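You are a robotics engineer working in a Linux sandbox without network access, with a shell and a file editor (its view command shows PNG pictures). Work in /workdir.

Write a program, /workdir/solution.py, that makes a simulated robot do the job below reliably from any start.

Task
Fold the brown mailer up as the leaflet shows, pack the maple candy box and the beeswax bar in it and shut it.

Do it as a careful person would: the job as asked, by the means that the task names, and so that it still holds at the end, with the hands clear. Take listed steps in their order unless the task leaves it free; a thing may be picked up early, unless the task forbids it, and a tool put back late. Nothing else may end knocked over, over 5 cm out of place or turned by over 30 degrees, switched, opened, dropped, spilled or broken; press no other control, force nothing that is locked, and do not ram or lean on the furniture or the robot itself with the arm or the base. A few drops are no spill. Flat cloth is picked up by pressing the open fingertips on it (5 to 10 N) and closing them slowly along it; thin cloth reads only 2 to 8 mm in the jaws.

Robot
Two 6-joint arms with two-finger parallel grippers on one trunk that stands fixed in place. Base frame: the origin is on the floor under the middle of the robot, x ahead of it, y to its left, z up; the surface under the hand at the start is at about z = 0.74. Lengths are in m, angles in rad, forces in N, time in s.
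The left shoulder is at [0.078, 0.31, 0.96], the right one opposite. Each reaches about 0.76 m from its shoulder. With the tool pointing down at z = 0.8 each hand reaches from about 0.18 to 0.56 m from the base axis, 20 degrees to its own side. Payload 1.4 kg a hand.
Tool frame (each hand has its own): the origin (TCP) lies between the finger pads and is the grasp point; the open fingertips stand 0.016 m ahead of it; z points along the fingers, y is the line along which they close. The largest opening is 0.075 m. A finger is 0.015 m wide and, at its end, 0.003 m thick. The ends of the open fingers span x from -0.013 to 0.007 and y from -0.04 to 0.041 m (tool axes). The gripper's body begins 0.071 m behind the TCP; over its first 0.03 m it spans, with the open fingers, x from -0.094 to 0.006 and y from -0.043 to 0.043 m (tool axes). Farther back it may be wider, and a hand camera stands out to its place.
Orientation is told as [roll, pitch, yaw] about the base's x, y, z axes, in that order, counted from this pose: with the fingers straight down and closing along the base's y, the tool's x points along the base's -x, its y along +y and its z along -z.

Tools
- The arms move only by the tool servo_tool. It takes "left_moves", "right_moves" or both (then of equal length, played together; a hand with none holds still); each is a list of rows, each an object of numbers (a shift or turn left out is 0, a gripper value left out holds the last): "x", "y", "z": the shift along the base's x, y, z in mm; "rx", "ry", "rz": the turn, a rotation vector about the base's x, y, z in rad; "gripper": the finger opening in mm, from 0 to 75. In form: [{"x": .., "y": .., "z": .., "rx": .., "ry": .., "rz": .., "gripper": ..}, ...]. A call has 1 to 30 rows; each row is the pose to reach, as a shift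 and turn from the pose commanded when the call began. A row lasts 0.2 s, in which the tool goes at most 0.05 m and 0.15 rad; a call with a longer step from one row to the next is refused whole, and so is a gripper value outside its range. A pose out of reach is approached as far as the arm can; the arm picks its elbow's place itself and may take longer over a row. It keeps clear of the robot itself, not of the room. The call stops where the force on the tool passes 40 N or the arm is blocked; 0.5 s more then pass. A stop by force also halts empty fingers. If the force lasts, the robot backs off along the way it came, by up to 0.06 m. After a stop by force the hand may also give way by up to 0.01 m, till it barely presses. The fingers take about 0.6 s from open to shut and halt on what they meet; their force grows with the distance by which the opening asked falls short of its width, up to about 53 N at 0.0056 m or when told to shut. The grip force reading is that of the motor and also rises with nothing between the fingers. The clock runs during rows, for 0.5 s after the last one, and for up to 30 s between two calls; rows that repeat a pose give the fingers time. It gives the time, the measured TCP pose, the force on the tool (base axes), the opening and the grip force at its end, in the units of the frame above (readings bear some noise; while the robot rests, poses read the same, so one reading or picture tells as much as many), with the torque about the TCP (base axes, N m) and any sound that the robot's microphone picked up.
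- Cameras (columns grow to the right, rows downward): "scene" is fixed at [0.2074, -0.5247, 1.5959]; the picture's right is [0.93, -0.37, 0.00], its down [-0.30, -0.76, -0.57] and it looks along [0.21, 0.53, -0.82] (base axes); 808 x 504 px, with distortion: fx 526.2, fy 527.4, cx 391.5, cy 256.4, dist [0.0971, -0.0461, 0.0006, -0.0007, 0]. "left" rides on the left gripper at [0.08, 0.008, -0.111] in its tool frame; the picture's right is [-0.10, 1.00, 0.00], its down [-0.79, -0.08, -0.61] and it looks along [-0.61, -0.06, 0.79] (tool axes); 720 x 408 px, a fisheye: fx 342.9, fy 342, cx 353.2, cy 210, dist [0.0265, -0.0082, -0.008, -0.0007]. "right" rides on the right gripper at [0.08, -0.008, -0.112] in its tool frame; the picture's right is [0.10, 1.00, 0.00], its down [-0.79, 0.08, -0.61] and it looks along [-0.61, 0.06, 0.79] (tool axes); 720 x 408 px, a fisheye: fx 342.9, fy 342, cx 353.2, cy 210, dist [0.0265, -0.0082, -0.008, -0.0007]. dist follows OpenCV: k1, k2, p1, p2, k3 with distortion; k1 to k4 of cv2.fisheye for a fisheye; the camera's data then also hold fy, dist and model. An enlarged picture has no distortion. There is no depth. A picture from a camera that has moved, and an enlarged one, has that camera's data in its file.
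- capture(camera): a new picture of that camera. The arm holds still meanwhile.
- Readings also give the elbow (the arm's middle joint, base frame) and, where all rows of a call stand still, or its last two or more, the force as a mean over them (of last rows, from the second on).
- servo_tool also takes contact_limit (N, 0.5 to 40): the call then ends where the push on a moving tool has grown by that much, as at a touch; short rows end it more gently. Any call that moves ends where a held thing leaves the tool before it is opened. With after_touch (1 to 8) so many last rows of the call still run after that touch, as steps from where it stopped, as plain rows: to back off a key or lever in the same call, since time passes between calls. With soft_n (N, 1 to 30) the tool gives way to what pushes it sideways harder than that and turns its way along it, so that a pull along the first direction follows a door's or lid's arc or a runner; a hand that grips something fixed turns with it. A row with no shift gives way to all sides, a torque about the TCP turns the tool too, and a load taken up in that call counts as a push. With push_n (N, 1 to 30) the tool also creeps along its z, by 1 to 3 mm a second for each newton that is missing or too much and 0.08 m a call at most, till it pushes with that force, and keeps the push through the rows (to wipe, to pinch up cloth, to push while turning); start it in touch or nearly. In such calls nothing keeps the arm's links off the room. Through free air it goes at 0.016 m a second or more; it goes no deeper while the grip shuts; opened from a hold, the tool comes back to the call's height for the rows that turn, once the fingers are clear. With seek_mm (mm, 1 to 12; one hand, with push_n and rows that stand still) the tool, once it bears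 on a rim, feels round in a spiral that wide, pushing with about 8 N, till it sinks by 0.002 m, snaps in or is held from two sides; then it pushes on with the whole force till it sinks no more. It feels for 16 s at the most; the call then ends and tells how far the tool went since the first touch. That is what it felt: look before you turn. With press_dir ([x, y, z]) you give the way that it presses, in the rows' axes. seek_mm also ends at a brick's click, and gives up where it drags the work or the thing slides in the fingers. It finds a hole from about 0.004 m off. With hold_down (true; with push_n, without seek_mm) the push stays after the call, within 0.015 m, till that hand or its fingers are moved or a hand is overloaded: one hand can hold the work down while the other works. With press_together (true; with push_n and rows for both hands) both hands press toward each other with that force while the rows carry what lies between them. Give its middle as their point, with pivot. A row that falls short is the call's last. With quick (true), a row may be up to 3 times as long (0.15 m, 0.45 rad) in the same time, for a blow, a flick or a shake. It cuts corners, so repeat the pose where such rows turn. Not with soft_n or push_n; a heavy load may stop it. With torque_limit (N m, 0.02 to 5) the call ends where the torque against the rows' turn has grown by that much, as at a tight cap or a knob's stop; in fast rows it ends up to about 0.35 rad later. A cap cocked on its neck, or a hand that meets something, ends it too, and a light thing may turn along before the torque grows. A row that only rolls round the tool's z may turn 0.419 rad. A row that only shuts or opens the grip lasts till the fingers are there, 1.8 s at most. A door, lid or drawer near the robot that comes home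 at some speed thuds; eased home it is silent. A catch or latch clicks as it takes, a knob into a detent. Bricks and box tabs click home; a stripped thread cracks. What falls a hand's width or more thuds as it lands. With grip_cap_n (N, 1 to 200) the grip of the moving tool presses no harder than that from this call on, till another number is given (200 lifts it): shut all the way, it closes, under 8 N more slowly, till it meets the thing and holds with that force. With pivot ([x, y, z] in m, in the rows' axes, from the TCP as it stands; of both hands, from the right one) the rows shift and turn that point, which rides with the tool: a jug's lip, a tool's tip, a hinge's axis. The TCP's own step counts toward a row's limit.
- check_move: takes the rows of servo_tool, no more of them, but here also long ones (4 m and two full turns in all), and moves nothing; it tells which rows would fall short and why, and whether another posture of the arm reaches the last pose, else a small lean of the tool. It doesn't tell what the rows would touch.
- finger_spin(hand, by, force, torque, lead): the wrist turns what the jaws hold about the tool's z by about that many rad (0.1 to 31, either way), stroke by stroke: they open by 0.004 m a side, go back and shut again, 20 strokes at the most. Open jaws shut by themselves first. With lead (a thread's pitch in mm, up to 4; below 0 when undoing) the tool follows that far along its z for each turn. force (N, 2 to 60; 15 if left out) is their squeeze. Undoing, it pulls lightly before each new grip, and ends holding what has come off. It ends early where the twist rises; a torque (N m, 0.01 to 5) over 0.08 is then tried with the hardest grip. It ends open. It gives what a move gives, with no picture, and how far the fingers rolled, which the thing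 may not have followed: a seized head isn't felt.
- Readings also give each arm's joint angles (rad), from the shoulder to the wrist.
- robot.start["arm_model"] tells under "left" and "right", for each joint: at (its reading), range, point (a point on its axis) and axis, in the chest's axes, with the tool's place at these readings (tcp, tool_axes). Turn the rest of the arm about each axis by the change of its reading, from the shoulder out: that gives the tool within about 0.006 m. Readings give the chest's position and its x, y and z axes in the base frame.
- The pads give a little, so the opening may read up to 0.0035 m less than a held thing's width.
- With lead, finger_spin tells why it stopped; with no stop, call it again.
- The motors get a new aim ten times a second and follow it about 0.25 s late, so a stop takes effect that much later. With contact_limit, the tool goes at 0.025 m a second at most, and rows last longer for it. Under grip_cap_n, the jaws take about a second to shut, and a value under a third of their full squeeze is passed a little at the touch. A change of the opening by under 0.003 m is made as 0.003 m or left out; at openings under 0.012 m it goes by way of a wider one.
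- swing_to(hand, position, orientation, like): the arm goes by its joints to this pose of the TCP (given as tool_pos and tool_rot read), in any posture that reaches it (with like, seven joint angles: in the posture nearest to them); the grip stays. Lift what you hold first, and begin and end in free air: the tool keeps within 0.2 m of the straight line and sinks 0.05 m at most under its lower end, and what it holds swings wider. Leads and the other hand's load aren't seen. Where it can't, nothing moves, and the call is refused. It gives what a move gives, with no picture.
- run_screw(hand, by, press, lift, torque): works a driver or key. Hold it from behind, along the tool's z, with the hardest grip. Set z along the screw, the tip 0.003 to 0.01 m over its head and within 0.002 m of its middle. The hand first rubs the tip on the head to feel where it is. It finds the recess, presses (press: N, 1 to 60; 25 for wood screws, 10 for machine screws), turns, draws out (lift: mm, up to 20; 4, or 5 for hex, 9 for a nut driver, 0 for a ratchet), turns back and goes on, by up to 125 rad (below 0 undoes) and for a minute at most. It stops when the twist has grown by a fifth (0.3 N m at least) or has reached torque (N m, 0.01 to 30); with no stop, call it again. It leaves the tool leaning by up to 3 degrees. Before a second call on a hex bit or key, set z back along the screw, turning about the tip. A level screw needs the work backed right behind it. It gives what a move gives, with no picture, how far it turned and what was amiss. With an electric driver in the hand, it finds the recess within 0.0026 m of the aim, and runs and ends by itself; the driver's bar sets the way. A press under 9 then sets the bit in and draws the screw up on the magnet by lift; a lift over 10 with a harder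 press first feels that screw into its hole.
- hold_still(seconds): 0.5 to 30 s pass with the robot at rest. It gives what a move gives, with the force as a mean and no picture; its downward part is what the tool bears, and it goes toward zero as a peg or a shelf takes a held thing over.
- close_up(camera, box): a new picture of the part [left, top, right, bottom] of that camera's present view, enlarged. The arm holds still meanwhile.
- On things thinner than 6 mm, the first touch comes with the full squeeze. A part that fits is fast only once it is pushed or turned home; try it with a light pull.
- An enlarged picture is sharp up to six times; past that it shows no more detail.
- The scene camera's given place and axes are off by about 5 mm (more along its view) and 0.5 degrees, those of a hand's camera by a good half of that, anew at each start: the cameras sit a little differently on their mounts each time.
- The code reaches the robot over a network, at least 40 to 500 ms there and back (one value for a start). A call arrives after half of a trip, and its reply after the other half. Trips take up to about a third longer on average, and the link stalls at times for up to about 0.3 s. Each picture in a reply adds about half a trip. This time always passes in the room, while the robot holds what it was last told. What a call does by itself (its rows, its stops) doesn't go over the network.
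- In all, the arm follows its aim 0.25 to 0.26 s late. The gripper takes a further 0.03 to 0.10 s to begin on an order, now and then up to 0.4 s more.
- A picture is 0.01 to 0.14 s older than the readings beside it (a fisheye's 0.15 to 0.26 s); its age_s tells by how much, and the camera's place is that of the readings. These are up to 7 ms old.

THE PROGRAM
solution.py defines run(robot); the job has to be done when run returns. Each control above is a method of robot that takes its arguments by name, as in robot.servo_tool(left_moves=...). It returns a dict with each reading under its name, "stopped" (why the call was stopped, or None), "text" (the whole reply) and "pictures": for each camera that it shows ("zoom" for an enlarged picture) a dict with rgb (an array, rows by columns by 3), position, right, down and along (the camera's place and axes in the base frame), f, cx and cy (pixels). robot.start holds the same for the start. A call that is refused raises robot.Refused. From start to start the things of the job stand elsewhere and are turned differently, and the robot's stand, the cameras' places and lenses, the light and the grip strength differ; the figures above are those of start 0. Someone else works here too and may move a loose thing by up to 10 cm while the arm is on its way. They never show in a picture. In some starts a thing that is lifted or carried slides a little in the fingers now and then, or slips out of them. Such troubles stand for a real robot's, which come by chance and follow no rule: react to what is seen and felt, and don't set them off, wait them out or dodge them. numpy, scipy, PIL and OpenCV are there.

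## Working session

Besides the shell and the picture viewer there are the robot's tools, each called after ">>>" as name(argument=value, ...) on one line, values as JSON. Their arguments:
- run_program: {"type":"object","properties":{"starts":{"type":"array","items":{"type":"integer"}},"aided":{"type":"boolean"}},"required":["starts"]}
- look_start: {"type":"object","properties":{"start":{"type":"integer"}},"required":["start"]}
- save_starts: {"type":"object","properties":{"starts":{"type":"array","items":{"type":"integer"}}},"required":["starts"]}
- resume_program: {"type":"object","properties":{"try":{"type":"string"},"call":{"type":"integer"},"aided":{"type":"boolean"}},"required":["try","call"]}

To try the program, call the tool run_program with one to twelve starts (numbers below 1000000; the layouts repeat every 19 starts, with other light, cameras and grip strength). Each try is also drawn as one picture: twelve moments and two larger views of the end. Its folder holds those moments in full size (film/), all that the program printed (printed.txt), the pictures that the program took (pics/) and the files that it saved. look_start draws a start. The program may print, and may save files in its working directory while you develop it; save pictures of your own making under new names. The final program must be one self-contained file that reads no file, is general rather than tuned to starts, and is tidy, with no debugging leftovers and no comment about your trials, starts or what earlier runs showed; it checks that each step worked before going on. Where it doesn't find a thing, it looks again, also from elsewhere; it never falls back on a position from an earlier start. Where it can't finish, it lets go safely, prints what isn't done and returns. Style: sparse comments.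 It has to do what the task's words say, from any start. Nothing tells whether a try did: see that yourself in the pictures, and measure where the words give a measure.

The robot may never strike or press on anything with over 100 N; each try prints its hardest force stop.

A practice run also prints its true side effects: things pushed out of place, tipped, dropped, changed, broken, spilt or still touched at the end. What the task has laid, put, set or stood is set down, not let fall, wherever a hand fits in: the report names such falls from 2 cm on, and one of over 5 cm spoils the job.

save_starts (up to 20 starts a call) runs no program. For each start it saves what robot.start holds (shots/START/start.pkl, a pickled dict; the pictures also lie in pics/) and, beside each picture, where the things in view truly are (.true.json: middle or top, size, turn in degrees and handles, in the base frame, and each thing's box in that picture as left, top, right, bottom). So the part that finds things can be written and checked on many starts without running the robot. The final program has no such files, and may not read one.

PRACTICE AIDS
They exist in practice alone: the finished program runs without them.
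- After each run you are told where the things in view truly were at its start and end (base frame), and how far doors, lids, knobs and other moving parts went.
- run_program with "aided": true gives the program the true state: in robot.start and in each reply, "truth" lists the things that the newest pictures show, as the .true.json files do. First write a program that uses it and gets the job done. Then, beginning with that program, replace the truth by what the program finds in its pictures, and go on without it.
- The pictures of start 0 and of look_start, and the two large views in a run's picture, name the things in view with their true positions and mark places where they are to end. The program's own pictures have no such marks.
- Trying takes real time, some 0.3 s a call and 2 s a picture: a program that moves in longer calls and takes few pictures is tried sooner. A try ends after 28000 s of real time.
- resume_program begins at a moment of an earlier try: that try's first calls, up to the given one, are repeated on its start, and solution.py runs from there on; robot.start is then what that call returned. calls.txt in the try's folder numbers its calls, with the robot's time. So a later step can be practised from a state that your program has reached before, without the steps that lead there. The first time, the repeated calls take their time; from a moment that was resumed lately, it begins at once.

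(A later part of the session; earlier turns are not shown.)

```bash
cd /workdir && ls && wc -l src/*.py && cat src/e_job.py
```

```text
dev
old
pics
runs
shots
solution.py
src
start0
  287 src/a_core.py
  198 src/b_motion.py
  265 src/c_vision.py
  261 src/d_job.py
  595 src/e_job.py
 1606 total


# ---------------------------------------------------------------- the job

# Lid angle, tuck flap angle, force down and force backward, and play between the fingers.
SHUTTING = [(12, 110, 1.5, 0, 5), (25, 112, 1.5, 0.2, 4), (33, 117, 2, 0.6, 2), (39, 124, 2, 1, 0), (43, 128, 2, 1.3, 0),
            (52, 124, 2.5, 1.1, 0), (62, 121, 3.5, 0.7, 0), (69, 119, 4, 0.7, 0)]


def step(name, done, action, *subject):
    return name, functools.partial(done, *subject), functools.partial(action, *subject)


class Job(Workplace):
    """The steps. Card springs back to about 0.6 of the angle that it was held at, so most folds go far past square."""

    def on_wing(self, arm, angles, gap=0, depth=30, out=90, near=-20, pace=15):
        """The fingers on both faces of the lid's wing, with the hinges at these angles."""
        return self.at(arm, 178, 77 + depth, 1.4, out=out, near=near, gap=gap, pace=pace,
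                       m=self.m.changed(angles), panel=('wing', arm.side))

    def take_wing(self, arm, angle, near=-20):
        """Pinches the wing and turns it to the angle."""
        wing = 'wing', arm.side
        out = 90 - angle + self.m[wing]
        self.travel({arm: self.on_wing(arm, {}, 60, 80, out, near)})
        self.go(arm, self.on_wing(arm, {}, 60, 30, out, near), self.on_wing(arm, {wing: angle}, near=near), rest=3)
        say(self, 'take wing', arm)  #D
        check(arm.has_card(), 'the fingers missed the wing')

    def lift_wing(self, attempt):
        """Lifts the edge of the right wing off the table, so that it serves as a handle."""
        arm, push = self.right, 7 + 1.5 * (attempt % 3)

        def aim(v, z, force=(0, 0, 0), pace=4):
            return self.at(arm, 181, v, z, out=10, gap=60, finger=1, force=force, pace=pace)

        def arc(angle, inward, up=0.5):
            return aim(77 + 54 * cos(angle), 54 * sin(angle), pace=8, force=(
                0, -inward * cos(0.75 * angle) - up * sin(angle), up * cos(angle) - inward * sin(0.75 * angle)))

        self.hope = {('wing', RIGHT): 25}
        self.travel({arm: aim(145, 25)})
        self.press(self.left, 178, 30, 22, yaw=20)
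        self.go(arm, aim(141, 0, (0, 0, -1)), aim(126, 0, (0, 0, -1)), aim(131, 0, (0, -push, -1)))
        say(self, 'touch', arm, 1)  #D
        self.go(arm, *[arc(angle, push) for angle in range(8, 66, 8)], rest=5)
        say(self, 'lift', arm, 1)  #D
        self.go(arm, arc(32, push, 0), arc(32, 0, 0), aim(146, 45, pace=15))
        self.lift(self.left)
        self.look()

    def fold_back(self, attempt):
        """Folds the back wall by the right wing."""
        arm, holder, wing = self.right, self.left, ('wing', RIGHT)

        def lean(back):
            return np.interp(back, [0, 30, 70, 100, 130], [52, 45, 15, -8, -15])

        def aim(back, gap=0, lid=None, depth=30, down=0, effort=1, rest=0, pace=12):
            lid = lid or np.interp(back, [0, 70, 100], [0, 70, 90])
            m = self.m.changed({'back': back, 'lid': lid - back, wing: lean(back)})
            bend = back - lid
            push = effort * (0.080 * min(back / 2, back - rest) + 0.072 * np.clip(bend - 0.4 * rest, 0, max(17, bend / 2)))
            if back < 90:
                force = -push * sin(back), 0, push * cos(back)
            else:
                down = min(down, push / max(-cos(back), 1e-3))
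                force = -(push + down * cos(back)) / sin(back), 0, -down
            return self.at(arm, *m.point(wing, 178, 77 + depth, 1.4, RIGHT), out=90 - lean(back), near=-20, roll=lid,
                           gap=gap, force=force, pace=pace, m=m)

        if self.m['back'] < 20:
            self.bring(np.clip(self.far - 302, 290, 325), 10, -17)
            retry(lambda: self.m[wing] > 14, self.lift_wing, 5, self.recover)
            under = [self.at(arm, 178, v, z, out=out, near=-20, gap=50, finger=1, pace=10)
                     for v, z, out in ((150, 25, 30), (140, 7, 35), (110, 12, 38))]
            self.travel({arm: under[0]})
            self.press(holder, -25, 38, 25, yaw=6, gap=56, out=46)
            self.go(arm, *under, aim(0, 14), aim(0), rest=3)
            say(self, 'pinch', arm)  #D
            check(arm.has_card(), 'the fingers missed the wing')
        else:
            self.stand_by(arm)
            self.press(holder, -25, 38, 25, yaw=6, gap=56, out=46)
            self.take_wing(arm, lean(self.m['back'] + self.m['lid']))
        self.hope = {'back': 78, 'lid': -26, wing: -2}
        self.go(arm, *[aim(back) for back in range(10, 121, 10) if back > self.m['back']], aim(120, down=10))
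        say(self, 'down', arm)  #D
        self.go(holder, holder.aim.shifted(), self.at(holder, -30, 200, 60, out=40, spin=90, yaw=10))
        self.go(arm, aim(130, down=12, pace=8), aim(140, down=14, pace=8), aim(148, down=14, pace=8), rest=2)
        for down in (17, 20, 23, 26):
            if self.where(arm)[2] > 96:
                self.go(arm, aim(152, down=down, effort=down / 14), rest=2)
        self.go(arm, aim(150, down=14))
        self.wait(8)
        say(self, 'held', arm)  #D
        self.go(arm, *[aim(back, down=6, rest=85) for back in (140, 130, 120)], aim(110, lid=80, effort=0),
                aim(95, lid=65, effort=0))
        self.go(arm, aim(95, 40, lid=65, effort=0), aim(95, 40, lid=65, depth=85, effort=0))
        self.look()

    def tip_forward(self, attempt):
        """Starts the front crease: holds the front wall flat and tips the rest up over it."""
        arm, holder, wing = self.right, self.left, ('wing', RIGHT)
        self.bring(385, 0, 0)

        def aim(tilt):
            angles = {'back': np.interp(tilt, [0, 40], [self.m['back'] + 5, 69]), 'lid': self.m['lid'] - 0.3 * tilt, wing: 35}
            return self.on_wing(arm, angles).turned(self.m.world([-54, 0, 1.4]), turn(-self.m.R[:, 1] * np.radians(tilt)))

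        self.take_wing(arm, 35)
        self.press(holder, -80, 32, 15 + 4 * attempt, out=48, gap=20, yaw=22)
        self.hope = {'front': 26, wing: 9, 'x': self.m['x'] + 15}
        self.go(arm, *map(aim, range(10, 61, 5)), rest=15)
        say(self, 'up', arm)  #D
        self.go(arm, *map(aim, (50, 38, 26)))
        self.go(holder, holder.aim.shifted(), holder.aim.shifted(self.m.R @ [0, 50, 60]))
        self.go(arm, *map(aim, (15, 5, 0)), self.on_wing(arm, {}, 60, 30, 55), self.on_wing(arm, {}, 60, 90, 55))
        self.look()

    def fold_front(self, attempt):
        arm, holder = self.right, self.left
        retry(lambda: self.m['front'] > 15, self.tip_forward, 3, self.recover)

        def aim(angle, radius=50, push=None, rest=self.m['front'], gap=0):
            push = 0.1 * np.clip(angle - rest, 0, angle / 2) if push is None else push
            return self.at(arm, -54 - radius * cos(angle) - 4 * sin(angle), 45, 1.4 + radius * sin(angle) - 2 * cos(angle),
                           out=35, spin=90, roll=np.interp(angle, [30, 90, 140], [3, 15, 0]), gap=gap, finger=1, pace=8,
                           force=Ry(angle) @ [0.15 * push, 0, push], m=self.m.changed({'front': angle}))

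        first, self.hope = self.m['front'] - 16, {'front': 85}
        self.stand_by(arm)
        self.press(holder, 20, 60, 26, out=35, gap=10, yaw=10)
        self.travel({arm: aim(first + 12, 75, 0)})
        self.go(arm, aim(first, 66, 0))
        say(self, 'low', arm)  #D
        self.go(arm, *[aim(angle) for angle in range(20, 131, 10) if angle > first],
                aim(140, push=9), aim(146, push=16 + 3 * attempt))
        self.wait(9)
        say(self, 'held', arm)  #D
        self.go(arm, *[aim(angle, rest=88, gap=70 - angle / 2) for angle in range(140, 60, -10)], aim(70, 95, 0, gap=35))
        self.stand_by(arm)
        self.lift(holder)
        self.look()

    def fold_ear(self, arm, wall, top):
        """Pushes an ear round with a fingertip."""
        ear, way = (wall + ' ear', arm.side), 1 if wall == 'back' else -1

        def aim(angle, radius=38, rest=self.m[ear], pace=9):
            push = 0.87 * np.clip(angle - rest, 0, max(13, angle / 2)) / radius
            if wall == 'back':
                point = 71, 85 + radius, 1.4 - np.interp(angle, [0, 90, 145], [8, 5, 7])
                lean = {'out': 56, 'yaw': np.interp(angle, [0, 60, 145], [12, 14, 36])}
            else:
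                point = -70, 85 + radius, -3.6
                lean = {'out': 45, 'spin': np.interp(angle, [50, 120], [108, 65])}
            return self.at(arm, *self.m.changed({ear: angle}).point(ear, *point, arm.side), pace=pace,
                           m=self.m.changed({ear: max(angle, rest)}),  #D
                           force=(-way * push * cos(angle), -push * sin(angle), 0), **lean)

        start = self.m[ear]
        self.travel({arm: aim(start - 14, 68)})
        self.go(arm, aim(start - 18, pace=15), *map(aim, np.arange(top, start, -10)[::-1]))
        self.wait(6)
        say(self, 'held ' + wall, arm)  #D
        self.go(arm, *[aim(angle, rest=92) for angle in np.arange(top - 10, 60, -10)], aim(60, 62, rest=92))
        self.m = self.m.changed({ear: 92})

    def fold_ears(self, arm, attempt):
        self.bring(382, 0, 0)
        self.hope = {('back ear', arm.side): 92, ('front ear', arm.side): 92}
        self.press(self.other(arm), 0, 150, 24, out=35)
        for wall in ('back', 'front'):
            if not self.ear_in(wall, arm.side):
                self.fold_ear(arm, wall, (158 if wall == 'back' else 152) + 8 * attempt)
        self.lift(self.other(arm))
        self.look()

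    def ear_in(self, wall, side):
        return self.m[wall + ' ear', side] > 80

    def stand_lid(self, attempt):
        """Brings the back wall and the lid upright, and bends the right wing out of the side wall's way."""
        arm, holder, wing = self.right, self.left, ('wing', RIGHT)

        def aim(back, lid, near, gap=0, depth=30):
            angles = {'back': back, 'lid': lid, wing: np.interp(back + lid, [30, 92, 106], [38, -6, -26])}
            return self.on_wing(arm, angles, gap, depth, near=near)

        self.bring(382, 0, 0)
        self.hope = {'back': 86, 'lid': 1, wing: -5}
        self.press(holder, -8, 147, 24, out=45, gap=60)
        self.take_wing(arm, np.interp(self.m['back'] + self.m['lid'], [30, 90], [38, 15]), -14)
        self.go(arm, *[aim(*angles, -14) for angles in np.linspace([self.m['back'], self.m['lid']], [80, -10], 4)],
                aim(80, -10, -14, 14), aim(80, -10, -14, 14), aim(80, -10, -38, 14), aim(80, -10, -38), rest=3)
        say(self, 'regrip', arm)  #D
        self.go(arm, *[aim(*angles, -38) for angles in np.linspace([80, -10], [96 + 5 * attempt, 14], 6)])
        self.wait(5)
        say(self, 'forward', arm)  #D
        self.go(arm, aim(89, 1, -38), aim(89, 1, -38, 50), aim(89, 1, -38, 50, 80))
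        self.lift(holder)
        self.look()

    def roll_side(self, arm, attempt):
        """Stands a side wall up, rolls it over the ears and presses its tabs home."""
        holder, side = self.other(arm), arm.side
        outer, top, inner = (('outer', side), ('top', side), ('inner', side))

        def scoop(v, z, yaw=20, pace=12):
            return self.at(arm, -8, v, z, out=52, yaw=yaw, pace=pace)

        def curl(wall, fold, gap=None, out=None, grip=None, depth=38, near=44, push=0, force=(0, 0, 0), pace=10):
            """The inboard finger on the inner wall; with grip, the outboard one that far up the outer wall."""
            share = np.interp(fold, [0, 24, 102, 155], [0, 12, 80, 80])
            m = self.m.changed({outer: wall, top: share, inner: fold - share})
            u = np.interp(near, [10, 44], [-8, 30])
            point = m.point(inner, u, 158.2 + depth, 0, side)
            if grip:
                across = m.point(outer, u, 88.3 + grip, 0, side) - point
                gap, out = norm(across), np.degrees(np.arctan2(-across[2], across[1]))
            return self.at(arm, *point, out=out, near=near, gap=gap, finger=-1, m=m, pace=pace,
                           force=force + Rx(wall + fold) @ [0, 0, push])

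        def squeeze(z, gap, out, pace=30):
            return self.at(arm, 30, 90, z, near=44, out=out, gap=gap, finger=1, pace=pace,
                           force=(0, -1, -1.5 if gap > 25 else 0))

        def palm(z, down=0, gap=0, pace=5):
            return self.at(arm, 30, 85, z, near=44, gap=gap, force=(0, 0, -down), pace=pace, back=85)

        self.bring(384, 0, 0)
        self.clicks, self.hope = 0, rolled_wall(side) | {'front': 89, 'back': 89}
        self.travel({arm: scoop(240, 40)})
        for each in self.arms:
            self.settle(each)
        self.take_front(holder)
        tipped = self.on_front(holder, 88, force=1.5).turned(self.m.world([0, -88 * side, 0]),
                                                             turn(self.m.R[:, 0] * np.radians(7) * side))
        self.go(holder, self.on_front(holder, 88), tipped, rest=2)
        self.go(arm, scoop(240, 25), scoop(235, 11, pace=6), scoop(198, 11, 15))
        self.move({arm: [curl(15, 10, 0, 55, near=10)], holder: [self.on_front(holder, 86)]})
        self.go(holder, self.on_front(holder, 86, force=18), rest=2)
        say(self, 'set', holder)  #D
        self.go(arm, *[curl(wall, 11, gap, 50, near=near, push=1.2, force=(0.6, 0, 0))
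                       for wall, gap, near in ((30, 10, 18), (45, 40, 26), (60, 72, 34), (75, 72, 42), (90, 72, 44))])
        say(self, 'up', arm, -1)  #D
        self.go(arm, *[curl(90, fold, 72, 45, push=2.8) for fold in (25, 40, 55, 70)],
                curl(90, 85, 72, 40, push=2.8, force=(0, -0.5, 0)),
                curl(90, 102, 68, 35, depth=42, push=2.8, force=(0, -1, 0)))
        say(self, '102', arm, -1)  #D
        self.go(arm, curl(90, 118, grip=24, depth=46, force=(0, -1, -2.5), pace=6),
                curl(90, 135, grip=20, depth=50, force=(0, -1, -2), pace=6), squeeze(14, 40, 4, pace=5),
                squeeze(14, 34, 0), squeeze(14, 28, 0), squeeze(15, 22, 0), squeeze(16, 16, 3), squeeze(16, 10, 6),
                squeeze(16, 10, 6).shifted(gap=0), rest=4)
        say(self, 'squeezed', arm, -1)  #D
        if arm.gap < 13:
            self.go(arm, palm(14), grip_cap_n=6, rest=1)
            self.go(arm, palm(12, 10), palm(12, 20), palm(12, 25), rest=2)
            say(self, 'palm', arm)  #D
            self.go(arm, palm(12, 25, 15), palm(12, 31, 15), rest=3)
            say(self, 'palm', arm)  #D
        self.go(arm, palm(14), palm(14, gap=30), palm(85, gap=30, pace=15), grip_cap_n=200)
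        self.leave_front(holder)
        self.look()
        for force in (17, 25):
            if self.m.rolled(side) and self.clicks < 2:
                self.hold_wall(arm, force)
                self.lift(arm, 15)

    def on_item(self, arm, place, z, gap=75, near=0, out=0, pace=30):
        return self.at(arm, -6, 0, z, near=near, out=out, gap=gap, pace=pace, m=place)
< truncated lines 289-319 >
...arm, place, 45, near=near, out=out)}, rest=2)
            error, item.place = find_item(item, self.view(arm))
            dev_item(self, item, error, near, out)  #D
            if error > 3.5:
                item.place = None
                continue
            skew = (item.place.yaw - place.yaw + 90) % 180 - 90
            if norm(item.place.origin - place.origin) > 15 or abs(skew) > 10:
                continue
            place = Place(*item.place.origin[:2], place.yaw + skew)
            aim = self.on_item(arm, place, 5 + abs(out) / 3, near=near, out=out, pace=10)
            self.go(arm, aim.shifted(UP * 25, pace=12), aim, rest=1)
            self.go(arm, aim.shifted(gap=0), grip_cap_n=10, rest=5)
            say(self, 'grip', arm)  #D
            if arm.holds(item):
                self.go(arm, aim.shifted(UP * 18, gap=0, pace=9), carrying=True)
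                return arm, near
            self.go(arm, aim, aim.shifted(UP * 45))
        raise Trouble(f'the {item.name} could not be gripped')

    def park(self, item, attempt):
        self.set_aside(item, *self.pick(item, (0, 15, 30)))

    def set_aside(self, item, arm, near):
        """Sets the item down where it is out of the way and easy to take again."""
        blocked = ~self.bare | (norm(GRID - self.m.origin) < 225)
        for other in self.items:
            if other is not item and other.place:
                blocked |= norm(GRID - other.place.origin) < 55
        room = cv2.distanceTransform(np.uint8(~blocked), cv2.DIST_L2, 5) * CELL
        cost = norm(GRID[..., :2] - [460, 410 * arm.side]) + 5 * np.maximum(70 - room, 0)
        place = Place(*GRID.reshape(-1, 3)[cost.argmin(), :2], 0)
        self.travel({arm: self.on_item(arm, place, 24, 0, near)}, load=item)
        self.go(arm, self.on_item(arm, place, 4, 0, near, pace=5), carrying=True, rest=1)
        check(arm.holds(item), f'the {item.name} slipped')
        self.go(arm, self.on_item(arm, place, 4, 75, near), self.on_item(arm, place, 45, 75, near, pace=15))
        self.go(arm, arm.aim, grip_cap_n=200)
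        item.place = place

    def parked(self, item):
        return item.place and abs(item.place.origin[1]) > 350 and item.place.yaw == 0

    def corners(self, item):
        """The u and v of the item's corners."""
        return self.m.local(item.place.world(item.corners)).T[:2]

    def boxed(self, item):
        return item.place and (np.abs(self.corners(item).mean(1)) < [45, 72]).all()

    def berth(self, item):
        """Where across the box the item is to lie: the first one on the left."""
        return (49 - 0.35 * item.size[1]) * (LEFT if item is self.items[0] else RIGHT)

    def packed(self, item):
        """Whether it lies in its half of the box, clear of where the wings and the tuck flap come down."""
        if self.boxed(item):
            u, v = self.corners(item)
            return u.min() > -49 and np.abs(v).max() < 71 and (v * np.sign(self.berth(item))).min() > -7

    def look_in(self, item):
        error, place = min((find_item(item, view, CARD) for view in self.look()), key=lambda found: found[0])
        item.place = place  #D
        dev_item(self, item, error, *self.m.local(place.origin)[:2].round())  #D
        item.place = place if error < 6 else None

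    def lay_in(self, item):
        """Lays the item in the box, leaning the hand inward so that the fingers clear the wall."""
        for each in self.arms:
            self.stand_by(each)
        arm, near = self.pick(item, (30,))
        berth, width = self.berth(item) * arm.side, item.size[1]
        way = np.sign(berth)

        def aim(u, v, z, gap=0, pace=20):
            return self.at(arm, u, v, z, near=near, out=-7 * way, gap=gap, pace=pace)

        try:
            self.travel({arm: aim(-4, 200, 88)}, load=item)
            self.go(arm, aim(-4, berth - 9 * way, 88), carrying=True, rest=1)
            check(arm.holds(item), f'the {item.name} slipped')
            self.go(arm, aim(-2, berth - 2 * way, 25, pace=12), aim(0, berth, 11, pace=5), aim(4, berth, 9, pace=3),
                    carrying=True, rest=1)
        except Trouble:
            if arm.holds(item):
                arm.take_over(arm.sent)
                self.go(arm, arm.aim.shifted(UP * (88 - self.where(arm)[2]), pace=15), aim(-4, 200, 88), carrying=True)
                self.set_aside(item, arm, near)
            raise
        say(self, 'down', arm)  #D
        self.go(arm, aim(2, berth, 9, width + 7), rest=2)
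        self.go(arm, aim(-4, berth - 3 * way, 30, width + 7, pace=10), aim(-4, berth - 10 * way, 88, width + 7, pace=15))
        self.go(arm, aim(-4, 170, 110, width + 7), grip_cap_n=200)

    def nudge(self, item):
        """Slides an item that lies amiss in the box, with both fingertips on its top."""
        arm = self.left if self.berth(item) > 0 else self.right
        u, v = self.corners(item).mean(1)
        skew = (item.place.yaw - self.m.yaw + 90) % 180 - 90
        start, end = (self.at(arm, u, v * arm.side, CARD + item.size[2], near=33, yaw=yaw * arm.side, gap=24, pace=5)
                      for u, v, yaw in ((u, v, skew / 2), (10, self.berth(item), -skew / 2)))
        force = 3 * (end.p - start.p) / norm(end.p - start.p) - 6 * UP
        self.hold_wall(self.other(arm))
        self.travel({arm: start.shifted(UP * 70)})
        self.go(arm, start.shifted(UP * 10, pace=15), start, start.shifted(force=-6 * UP), start.shifted(force=force),
                end.shifted(force=force, pace=5), end, end.shifted(UP * 70, pace=15))
        self.lift(self.other(arm), 15)

    def pack(self, item, attempt):
        if attempt:
            self.look_in(item)
        if not self.boxed(item):
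            if not self.parked(item):
                self.park(item, attempt)
            self.lay_in(item)
            self.look_in(item)
        for _ in range(2):
            if self.boxed(item) and not self.packed(item):
                self.nudge(item)
                self.look_in(item)

    def bend_wings(self, attempt):
        """Turns both wings inward as far as the hands can follow."""
        def aim(arm, angle=None, gap=0, off=0):
            wing = 'wing', arm.side
            return self.at(arm, 180 + off * sin(50), 110 + off * cos(50), 1.4, out=90, near=-50, gap=gap, pace=20,
                           m=self.m.changed({wing: angle or self.m[wing]}), panel=wing)

        self.bring(382, 0, 0)
        self.hope = {('wing', LEFT): 48, ('wing', RIGHT): 48}
        self.travel({arm: aim(arm, gap=50, off=55) for arm in self.arms})
        self.move({arm: [aim(arm, gap=50), aim(arm)] for arm in self.arms}, rest=3)
        say(self, 'pinch', self.left)  #D
        check(all(arm.has_card() for arm in self.arms), 'the fingers missed a wing')
        self.move({arm: [aim(arm, angle) for angle in range(15, 86, 10)] for arm in self.arms})
        self.wait(7)
        self.move({arm: [aim(arm, 70), aim(arm, 55), aim(arm, 52, 30), aim(arm, 52, 30, 65)] for arm in self.arms})
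        self.look()

    def hold_wall(self, arm, force=15):
        """Holds the box down by the top of a side wall."""
        self.bear(arm, self.at(arm, -28, 82.5, 70, out=62, spin=90, gap=20), force)

    def crease_wing(self, arm, attempt):
        """Squeezes a wing nearly flat on the lid, so that it springs back to square."""
        def aim(v, gap, behind, push=0, pace=10):
            return self.at(arm, 178, v, -behind, out=90, near=np.interp(v, [34, 102], [-13, -22]), gap=gap, finger=1,
                           force=(0, -push, 0), panel='lid', pace=pace)

        self.bring(382, 0, 0)
        self.hope = {('wing', arm.side): 90}
        self.hold_wall(self.other(arm))
        self.travel({arm: aim(140, 34, 7)})
        self.go(arm, aim(102, 34, 7), aim(78, 42, 5, 2), aim(55, 42, 2, 3), aim(40, 36, 0, 2), aim(30, 32, 0, 1.5),
                aim(30, 25 - 3 * attempt, 0, 0.5), rest=3)
        self.wait(7)
        say(self, 'held', arm)  #D
        self.go(arm, aim(36, 44, 4), aim(70, 68, 4, pace=20), aim(130, 68, 4, pace=25))
        self.lift(self.other(arm), 15)
        self.look()

    def fold_tuck(self, attempt):
        """Folds the tuck flap, leaning the lid back so that the hand can follow."""
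        arm, holder = self.right, self.left

        def aim(tuck, lid=self.m['lid'], gap=0, off=0, push=0):
            m = self.m.changed({'tuck': tuck, 'lid': min(lid, 74 - tuck)})
            return self.at(arm, 252 + off * sin(50), 5 + off * cos(50), 1.4, out=90, near=-50, gap=gap, m=m,
                           panel='tuck').shifted(force=self.m.R[:, 0] * push, pace=20)

        self.bring(382, 0, 0)
        start, self.hope = self.m['tuck'], {'tuck': 70, 'lid': -10}
        self.hold_wall(holder, 18)
        self.travel({arm: aim(start, gap=50, off=60)})
        self.go(arm, aim(start, gap=50), aim(start), rest=3)
        say(self, 'pinch', arm)  #D
        check(arm.has_card(), 'the fingers missed the tuck flap')
        self.go(arm, *[aim(tuck, push=2) for tuck in range(13, 134, 10) if tuck > start])
        self.wait(7)
        say(self, 'held', arm)  #D
        self.go(arm, *[aim(tuck, 0) for tuck in range(124, 73, -10)], rest=8)
        self.go(arm, aim(80, 0), aim(80, 0, 36), aim(80, 0, 36, 60))
        self.lift(holder, 15)
        self.look()

    def open_lid(self, attempt):
        """Lifts a half-shut lid by its tuck flap and leans it back, so that it stays up."""
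        def aim(lid, v=52, under=12):
            point = self.m.changed({'lid': lid}).point('tuck', 251, v, CARD + under, RIGHT)
            return self.at(self.right, *point, out=75, spin=90, yaw=15, pace=12)

        start, self.hope = self.m['lid'], {'lid': -3}
        self.hold_wall(self.left)
        self.travel({self.right: aim(start, 110, 16)})
        self.go(self.right, aim(start, under=16), *map(aim, np.linspace(start, -46 - 5 * attempt, 8)))
        self.wait(5)
        say(self, 'opened', self.right)  #D
        self.go(self.right, aim(-5), aim(10), aim(10, 110))
        self.lift(self.left, 15)
        self.look()

    def flap_steps(self):
        return [*[step(f'fold the {arm.name} wing', lambda arm: self.m['wing', arm.side] > 89.3, self.crease_wing, arm)
                  for arm in self.arms],
                step('fold the tuck flap', lambda: self.m['tuck'] > 67, self.fold_tuck)]

    def shut_lid(self, attempt):
        """Bears the lid down with a finger on it and one on the tuck flap, which it steers in behind the front wall."""
        arm, holder = self.right, self.left

        def pads(lid, tuck):
            m = self.m.changed({'back': 90, 'lid': lid, 'tuck': tuck})
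            return m.point('tuck', np.interp(lid, [10, 40], [259, 264]), 0, 0, RIGHT), m.point('lid', 177, 0, 0, RIGHT)

        def astride(lid, tuck, down=0, backward=0, slack=0):
            front, rear = pads(lid, tuck)
            roll = min(15, np.degrees(np.arctan2(front[2] - rear[2], rear[0] - front[0])))
            gap = min(72, (rear - front) @ [cos(lid), 0, sin(lid)] / cos(lid + roll) + slack)
            return self.at(arm, *front + Ry(roll) @ [gap / 2, 0, 0], out=np.interp(lid, [-14, 35], [54, 22]), spin=90,
                           m=self.m.changed({'back': 90, 'lid': lid, 'tuck': tuck}),  #D
                           roll=-roll, gap=gap, force=(backward, 0, -down), pace=8)

        def on_lid(lid, down, roll=0, gap=75):
            return self.at(arm, *pads(lid, 0)[1] - Ry(roll) @ [gap / 2, 0, 0], out=22, spin=90, roll=-roll, gap=gap,
                           m=self.m.changed({'back': 90, 'lid': lid, 'tuck': 95}),  #D
                           force=(0, 0, -down), pace=6)

        retry(lambda: self.m['lid'] < 8, self.open_lid, 3, self.recover)
        for _, done, action in self.flap_steps():
            retry(done, action, 3, self.recover)
        if 'badshut' in FAULT and not attempt: astride = (lambda f: lambda lid, tuck, *a, **k: f(lid, min(tuck, 85), *a, **k))(astride)  #D
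        self.bring(382, 0, 0)
        self.hold_wall(holder)
        lid, tuck = self.m['lid'], self.m['tuck']
        first, level, backward = astride(lid, tuck, slack=30), max(tuck + 8, 100 - lid), 0
        self.hope = {'lid': 15, 'tuck': 78}
        self.travel({arm: first.shifted(UP * 28)})
        self.go(arm, first, astride(lid + 3, level, 1, slack=25), astride(lid + 3, level, 1, slack=5), rest=1)
        for lid, tuck, down, more, slack in SHUTTING:
            self.go(arm, astride(lid, tuck, down, backward + more, slack))
            say(self, f'{lid} {tuck} {backward:.1f}', arm)  #D
            backward = np.clip(0.6 * backward + (arm.aim.p - arm.p) @ self.m.R[:, 0] / 9, -0.5, 4)
            if norm(arm.aim.p - arm.p) > 20:
                self.go(arm, arm.aim.shifted(UP * 10, gap=75))
                break
        else:
            self.hope = {'lid': 91, 'tuck': 89}
            self.go(arm, on_lid(72, 6, -18, 54), on_lid(77, 8, -4, 60), on_lid(80, 8), on_lid(90, 8), rest=3)
            self.wait(8)
            say(self, 'held', arm)  #D
            self.lift(arm, 60)
        self.go(arm, self.at(arm, 0, 0, 200, out=35, spin=90, gap=75))
        self.lift(holder, 15)
        self.look()

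    def steps(self):
        """Each step's name, whether it is done, and what does it."""
        def ears_in(arm):
            return self.ear_in('back', arm.side) and self.ear_in('front', arm.side)

        return [
            step('find the mailer', lambda: self.far, self.find_mailer),
            *[step(f'set the {item.name} aside', self.parked, self.park, item) for item in self.items],
            step('fold the back wall up', lambda: self.m['back'] > 68, self.fold_back),
            step('fold the front wall up', lambda: self.m['front'] > 76, self.fold_front),
            *[step(f'fold the {arm.name} ears in', ears_in, self.fold_ears, arm) for arm in self.arms[::-1]],
            step('stand the lid up', lambda: self.m['back'] > 82 and self.m['lid'] > -12, self.stand_lid),
            *[step(f'roll the {arm.name} wall', lambda arm: self.m.rolled(arm.side), self.roll_side, arm) for arm in self.arms],
            *[step(f'pack the {item.name}', self.packed, self.pack, item) for item in self.items],
            step('bend the wings', lambda: min(self.m['wing', LEFT], self.m['wing', RIGHT]) > 35, self.bend_wings),
            *self.flap_steps(),
            step('shut the lid', lambda: self.m['lid'] > 83, self.shut_lid)]

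    def recover(self):
        self.leeway = 6
        self.let_go()
        for arm in self.arms:
            with contextlib.suppress(Trouble):
                self.settle(arm)
        if self.far:
            self.look()


def run(robot):
    job = Job(robot)
    steps = job.steps()
    try:
        while steps:
            retry(*steps[0][1:], 4, job.recover)
            del steps[0]
    except Trouble as trouble:
        job.let_go()
        print(f'Gave up: {trouble}. Not done:', ', '.join(step[0] for step in steps))
```

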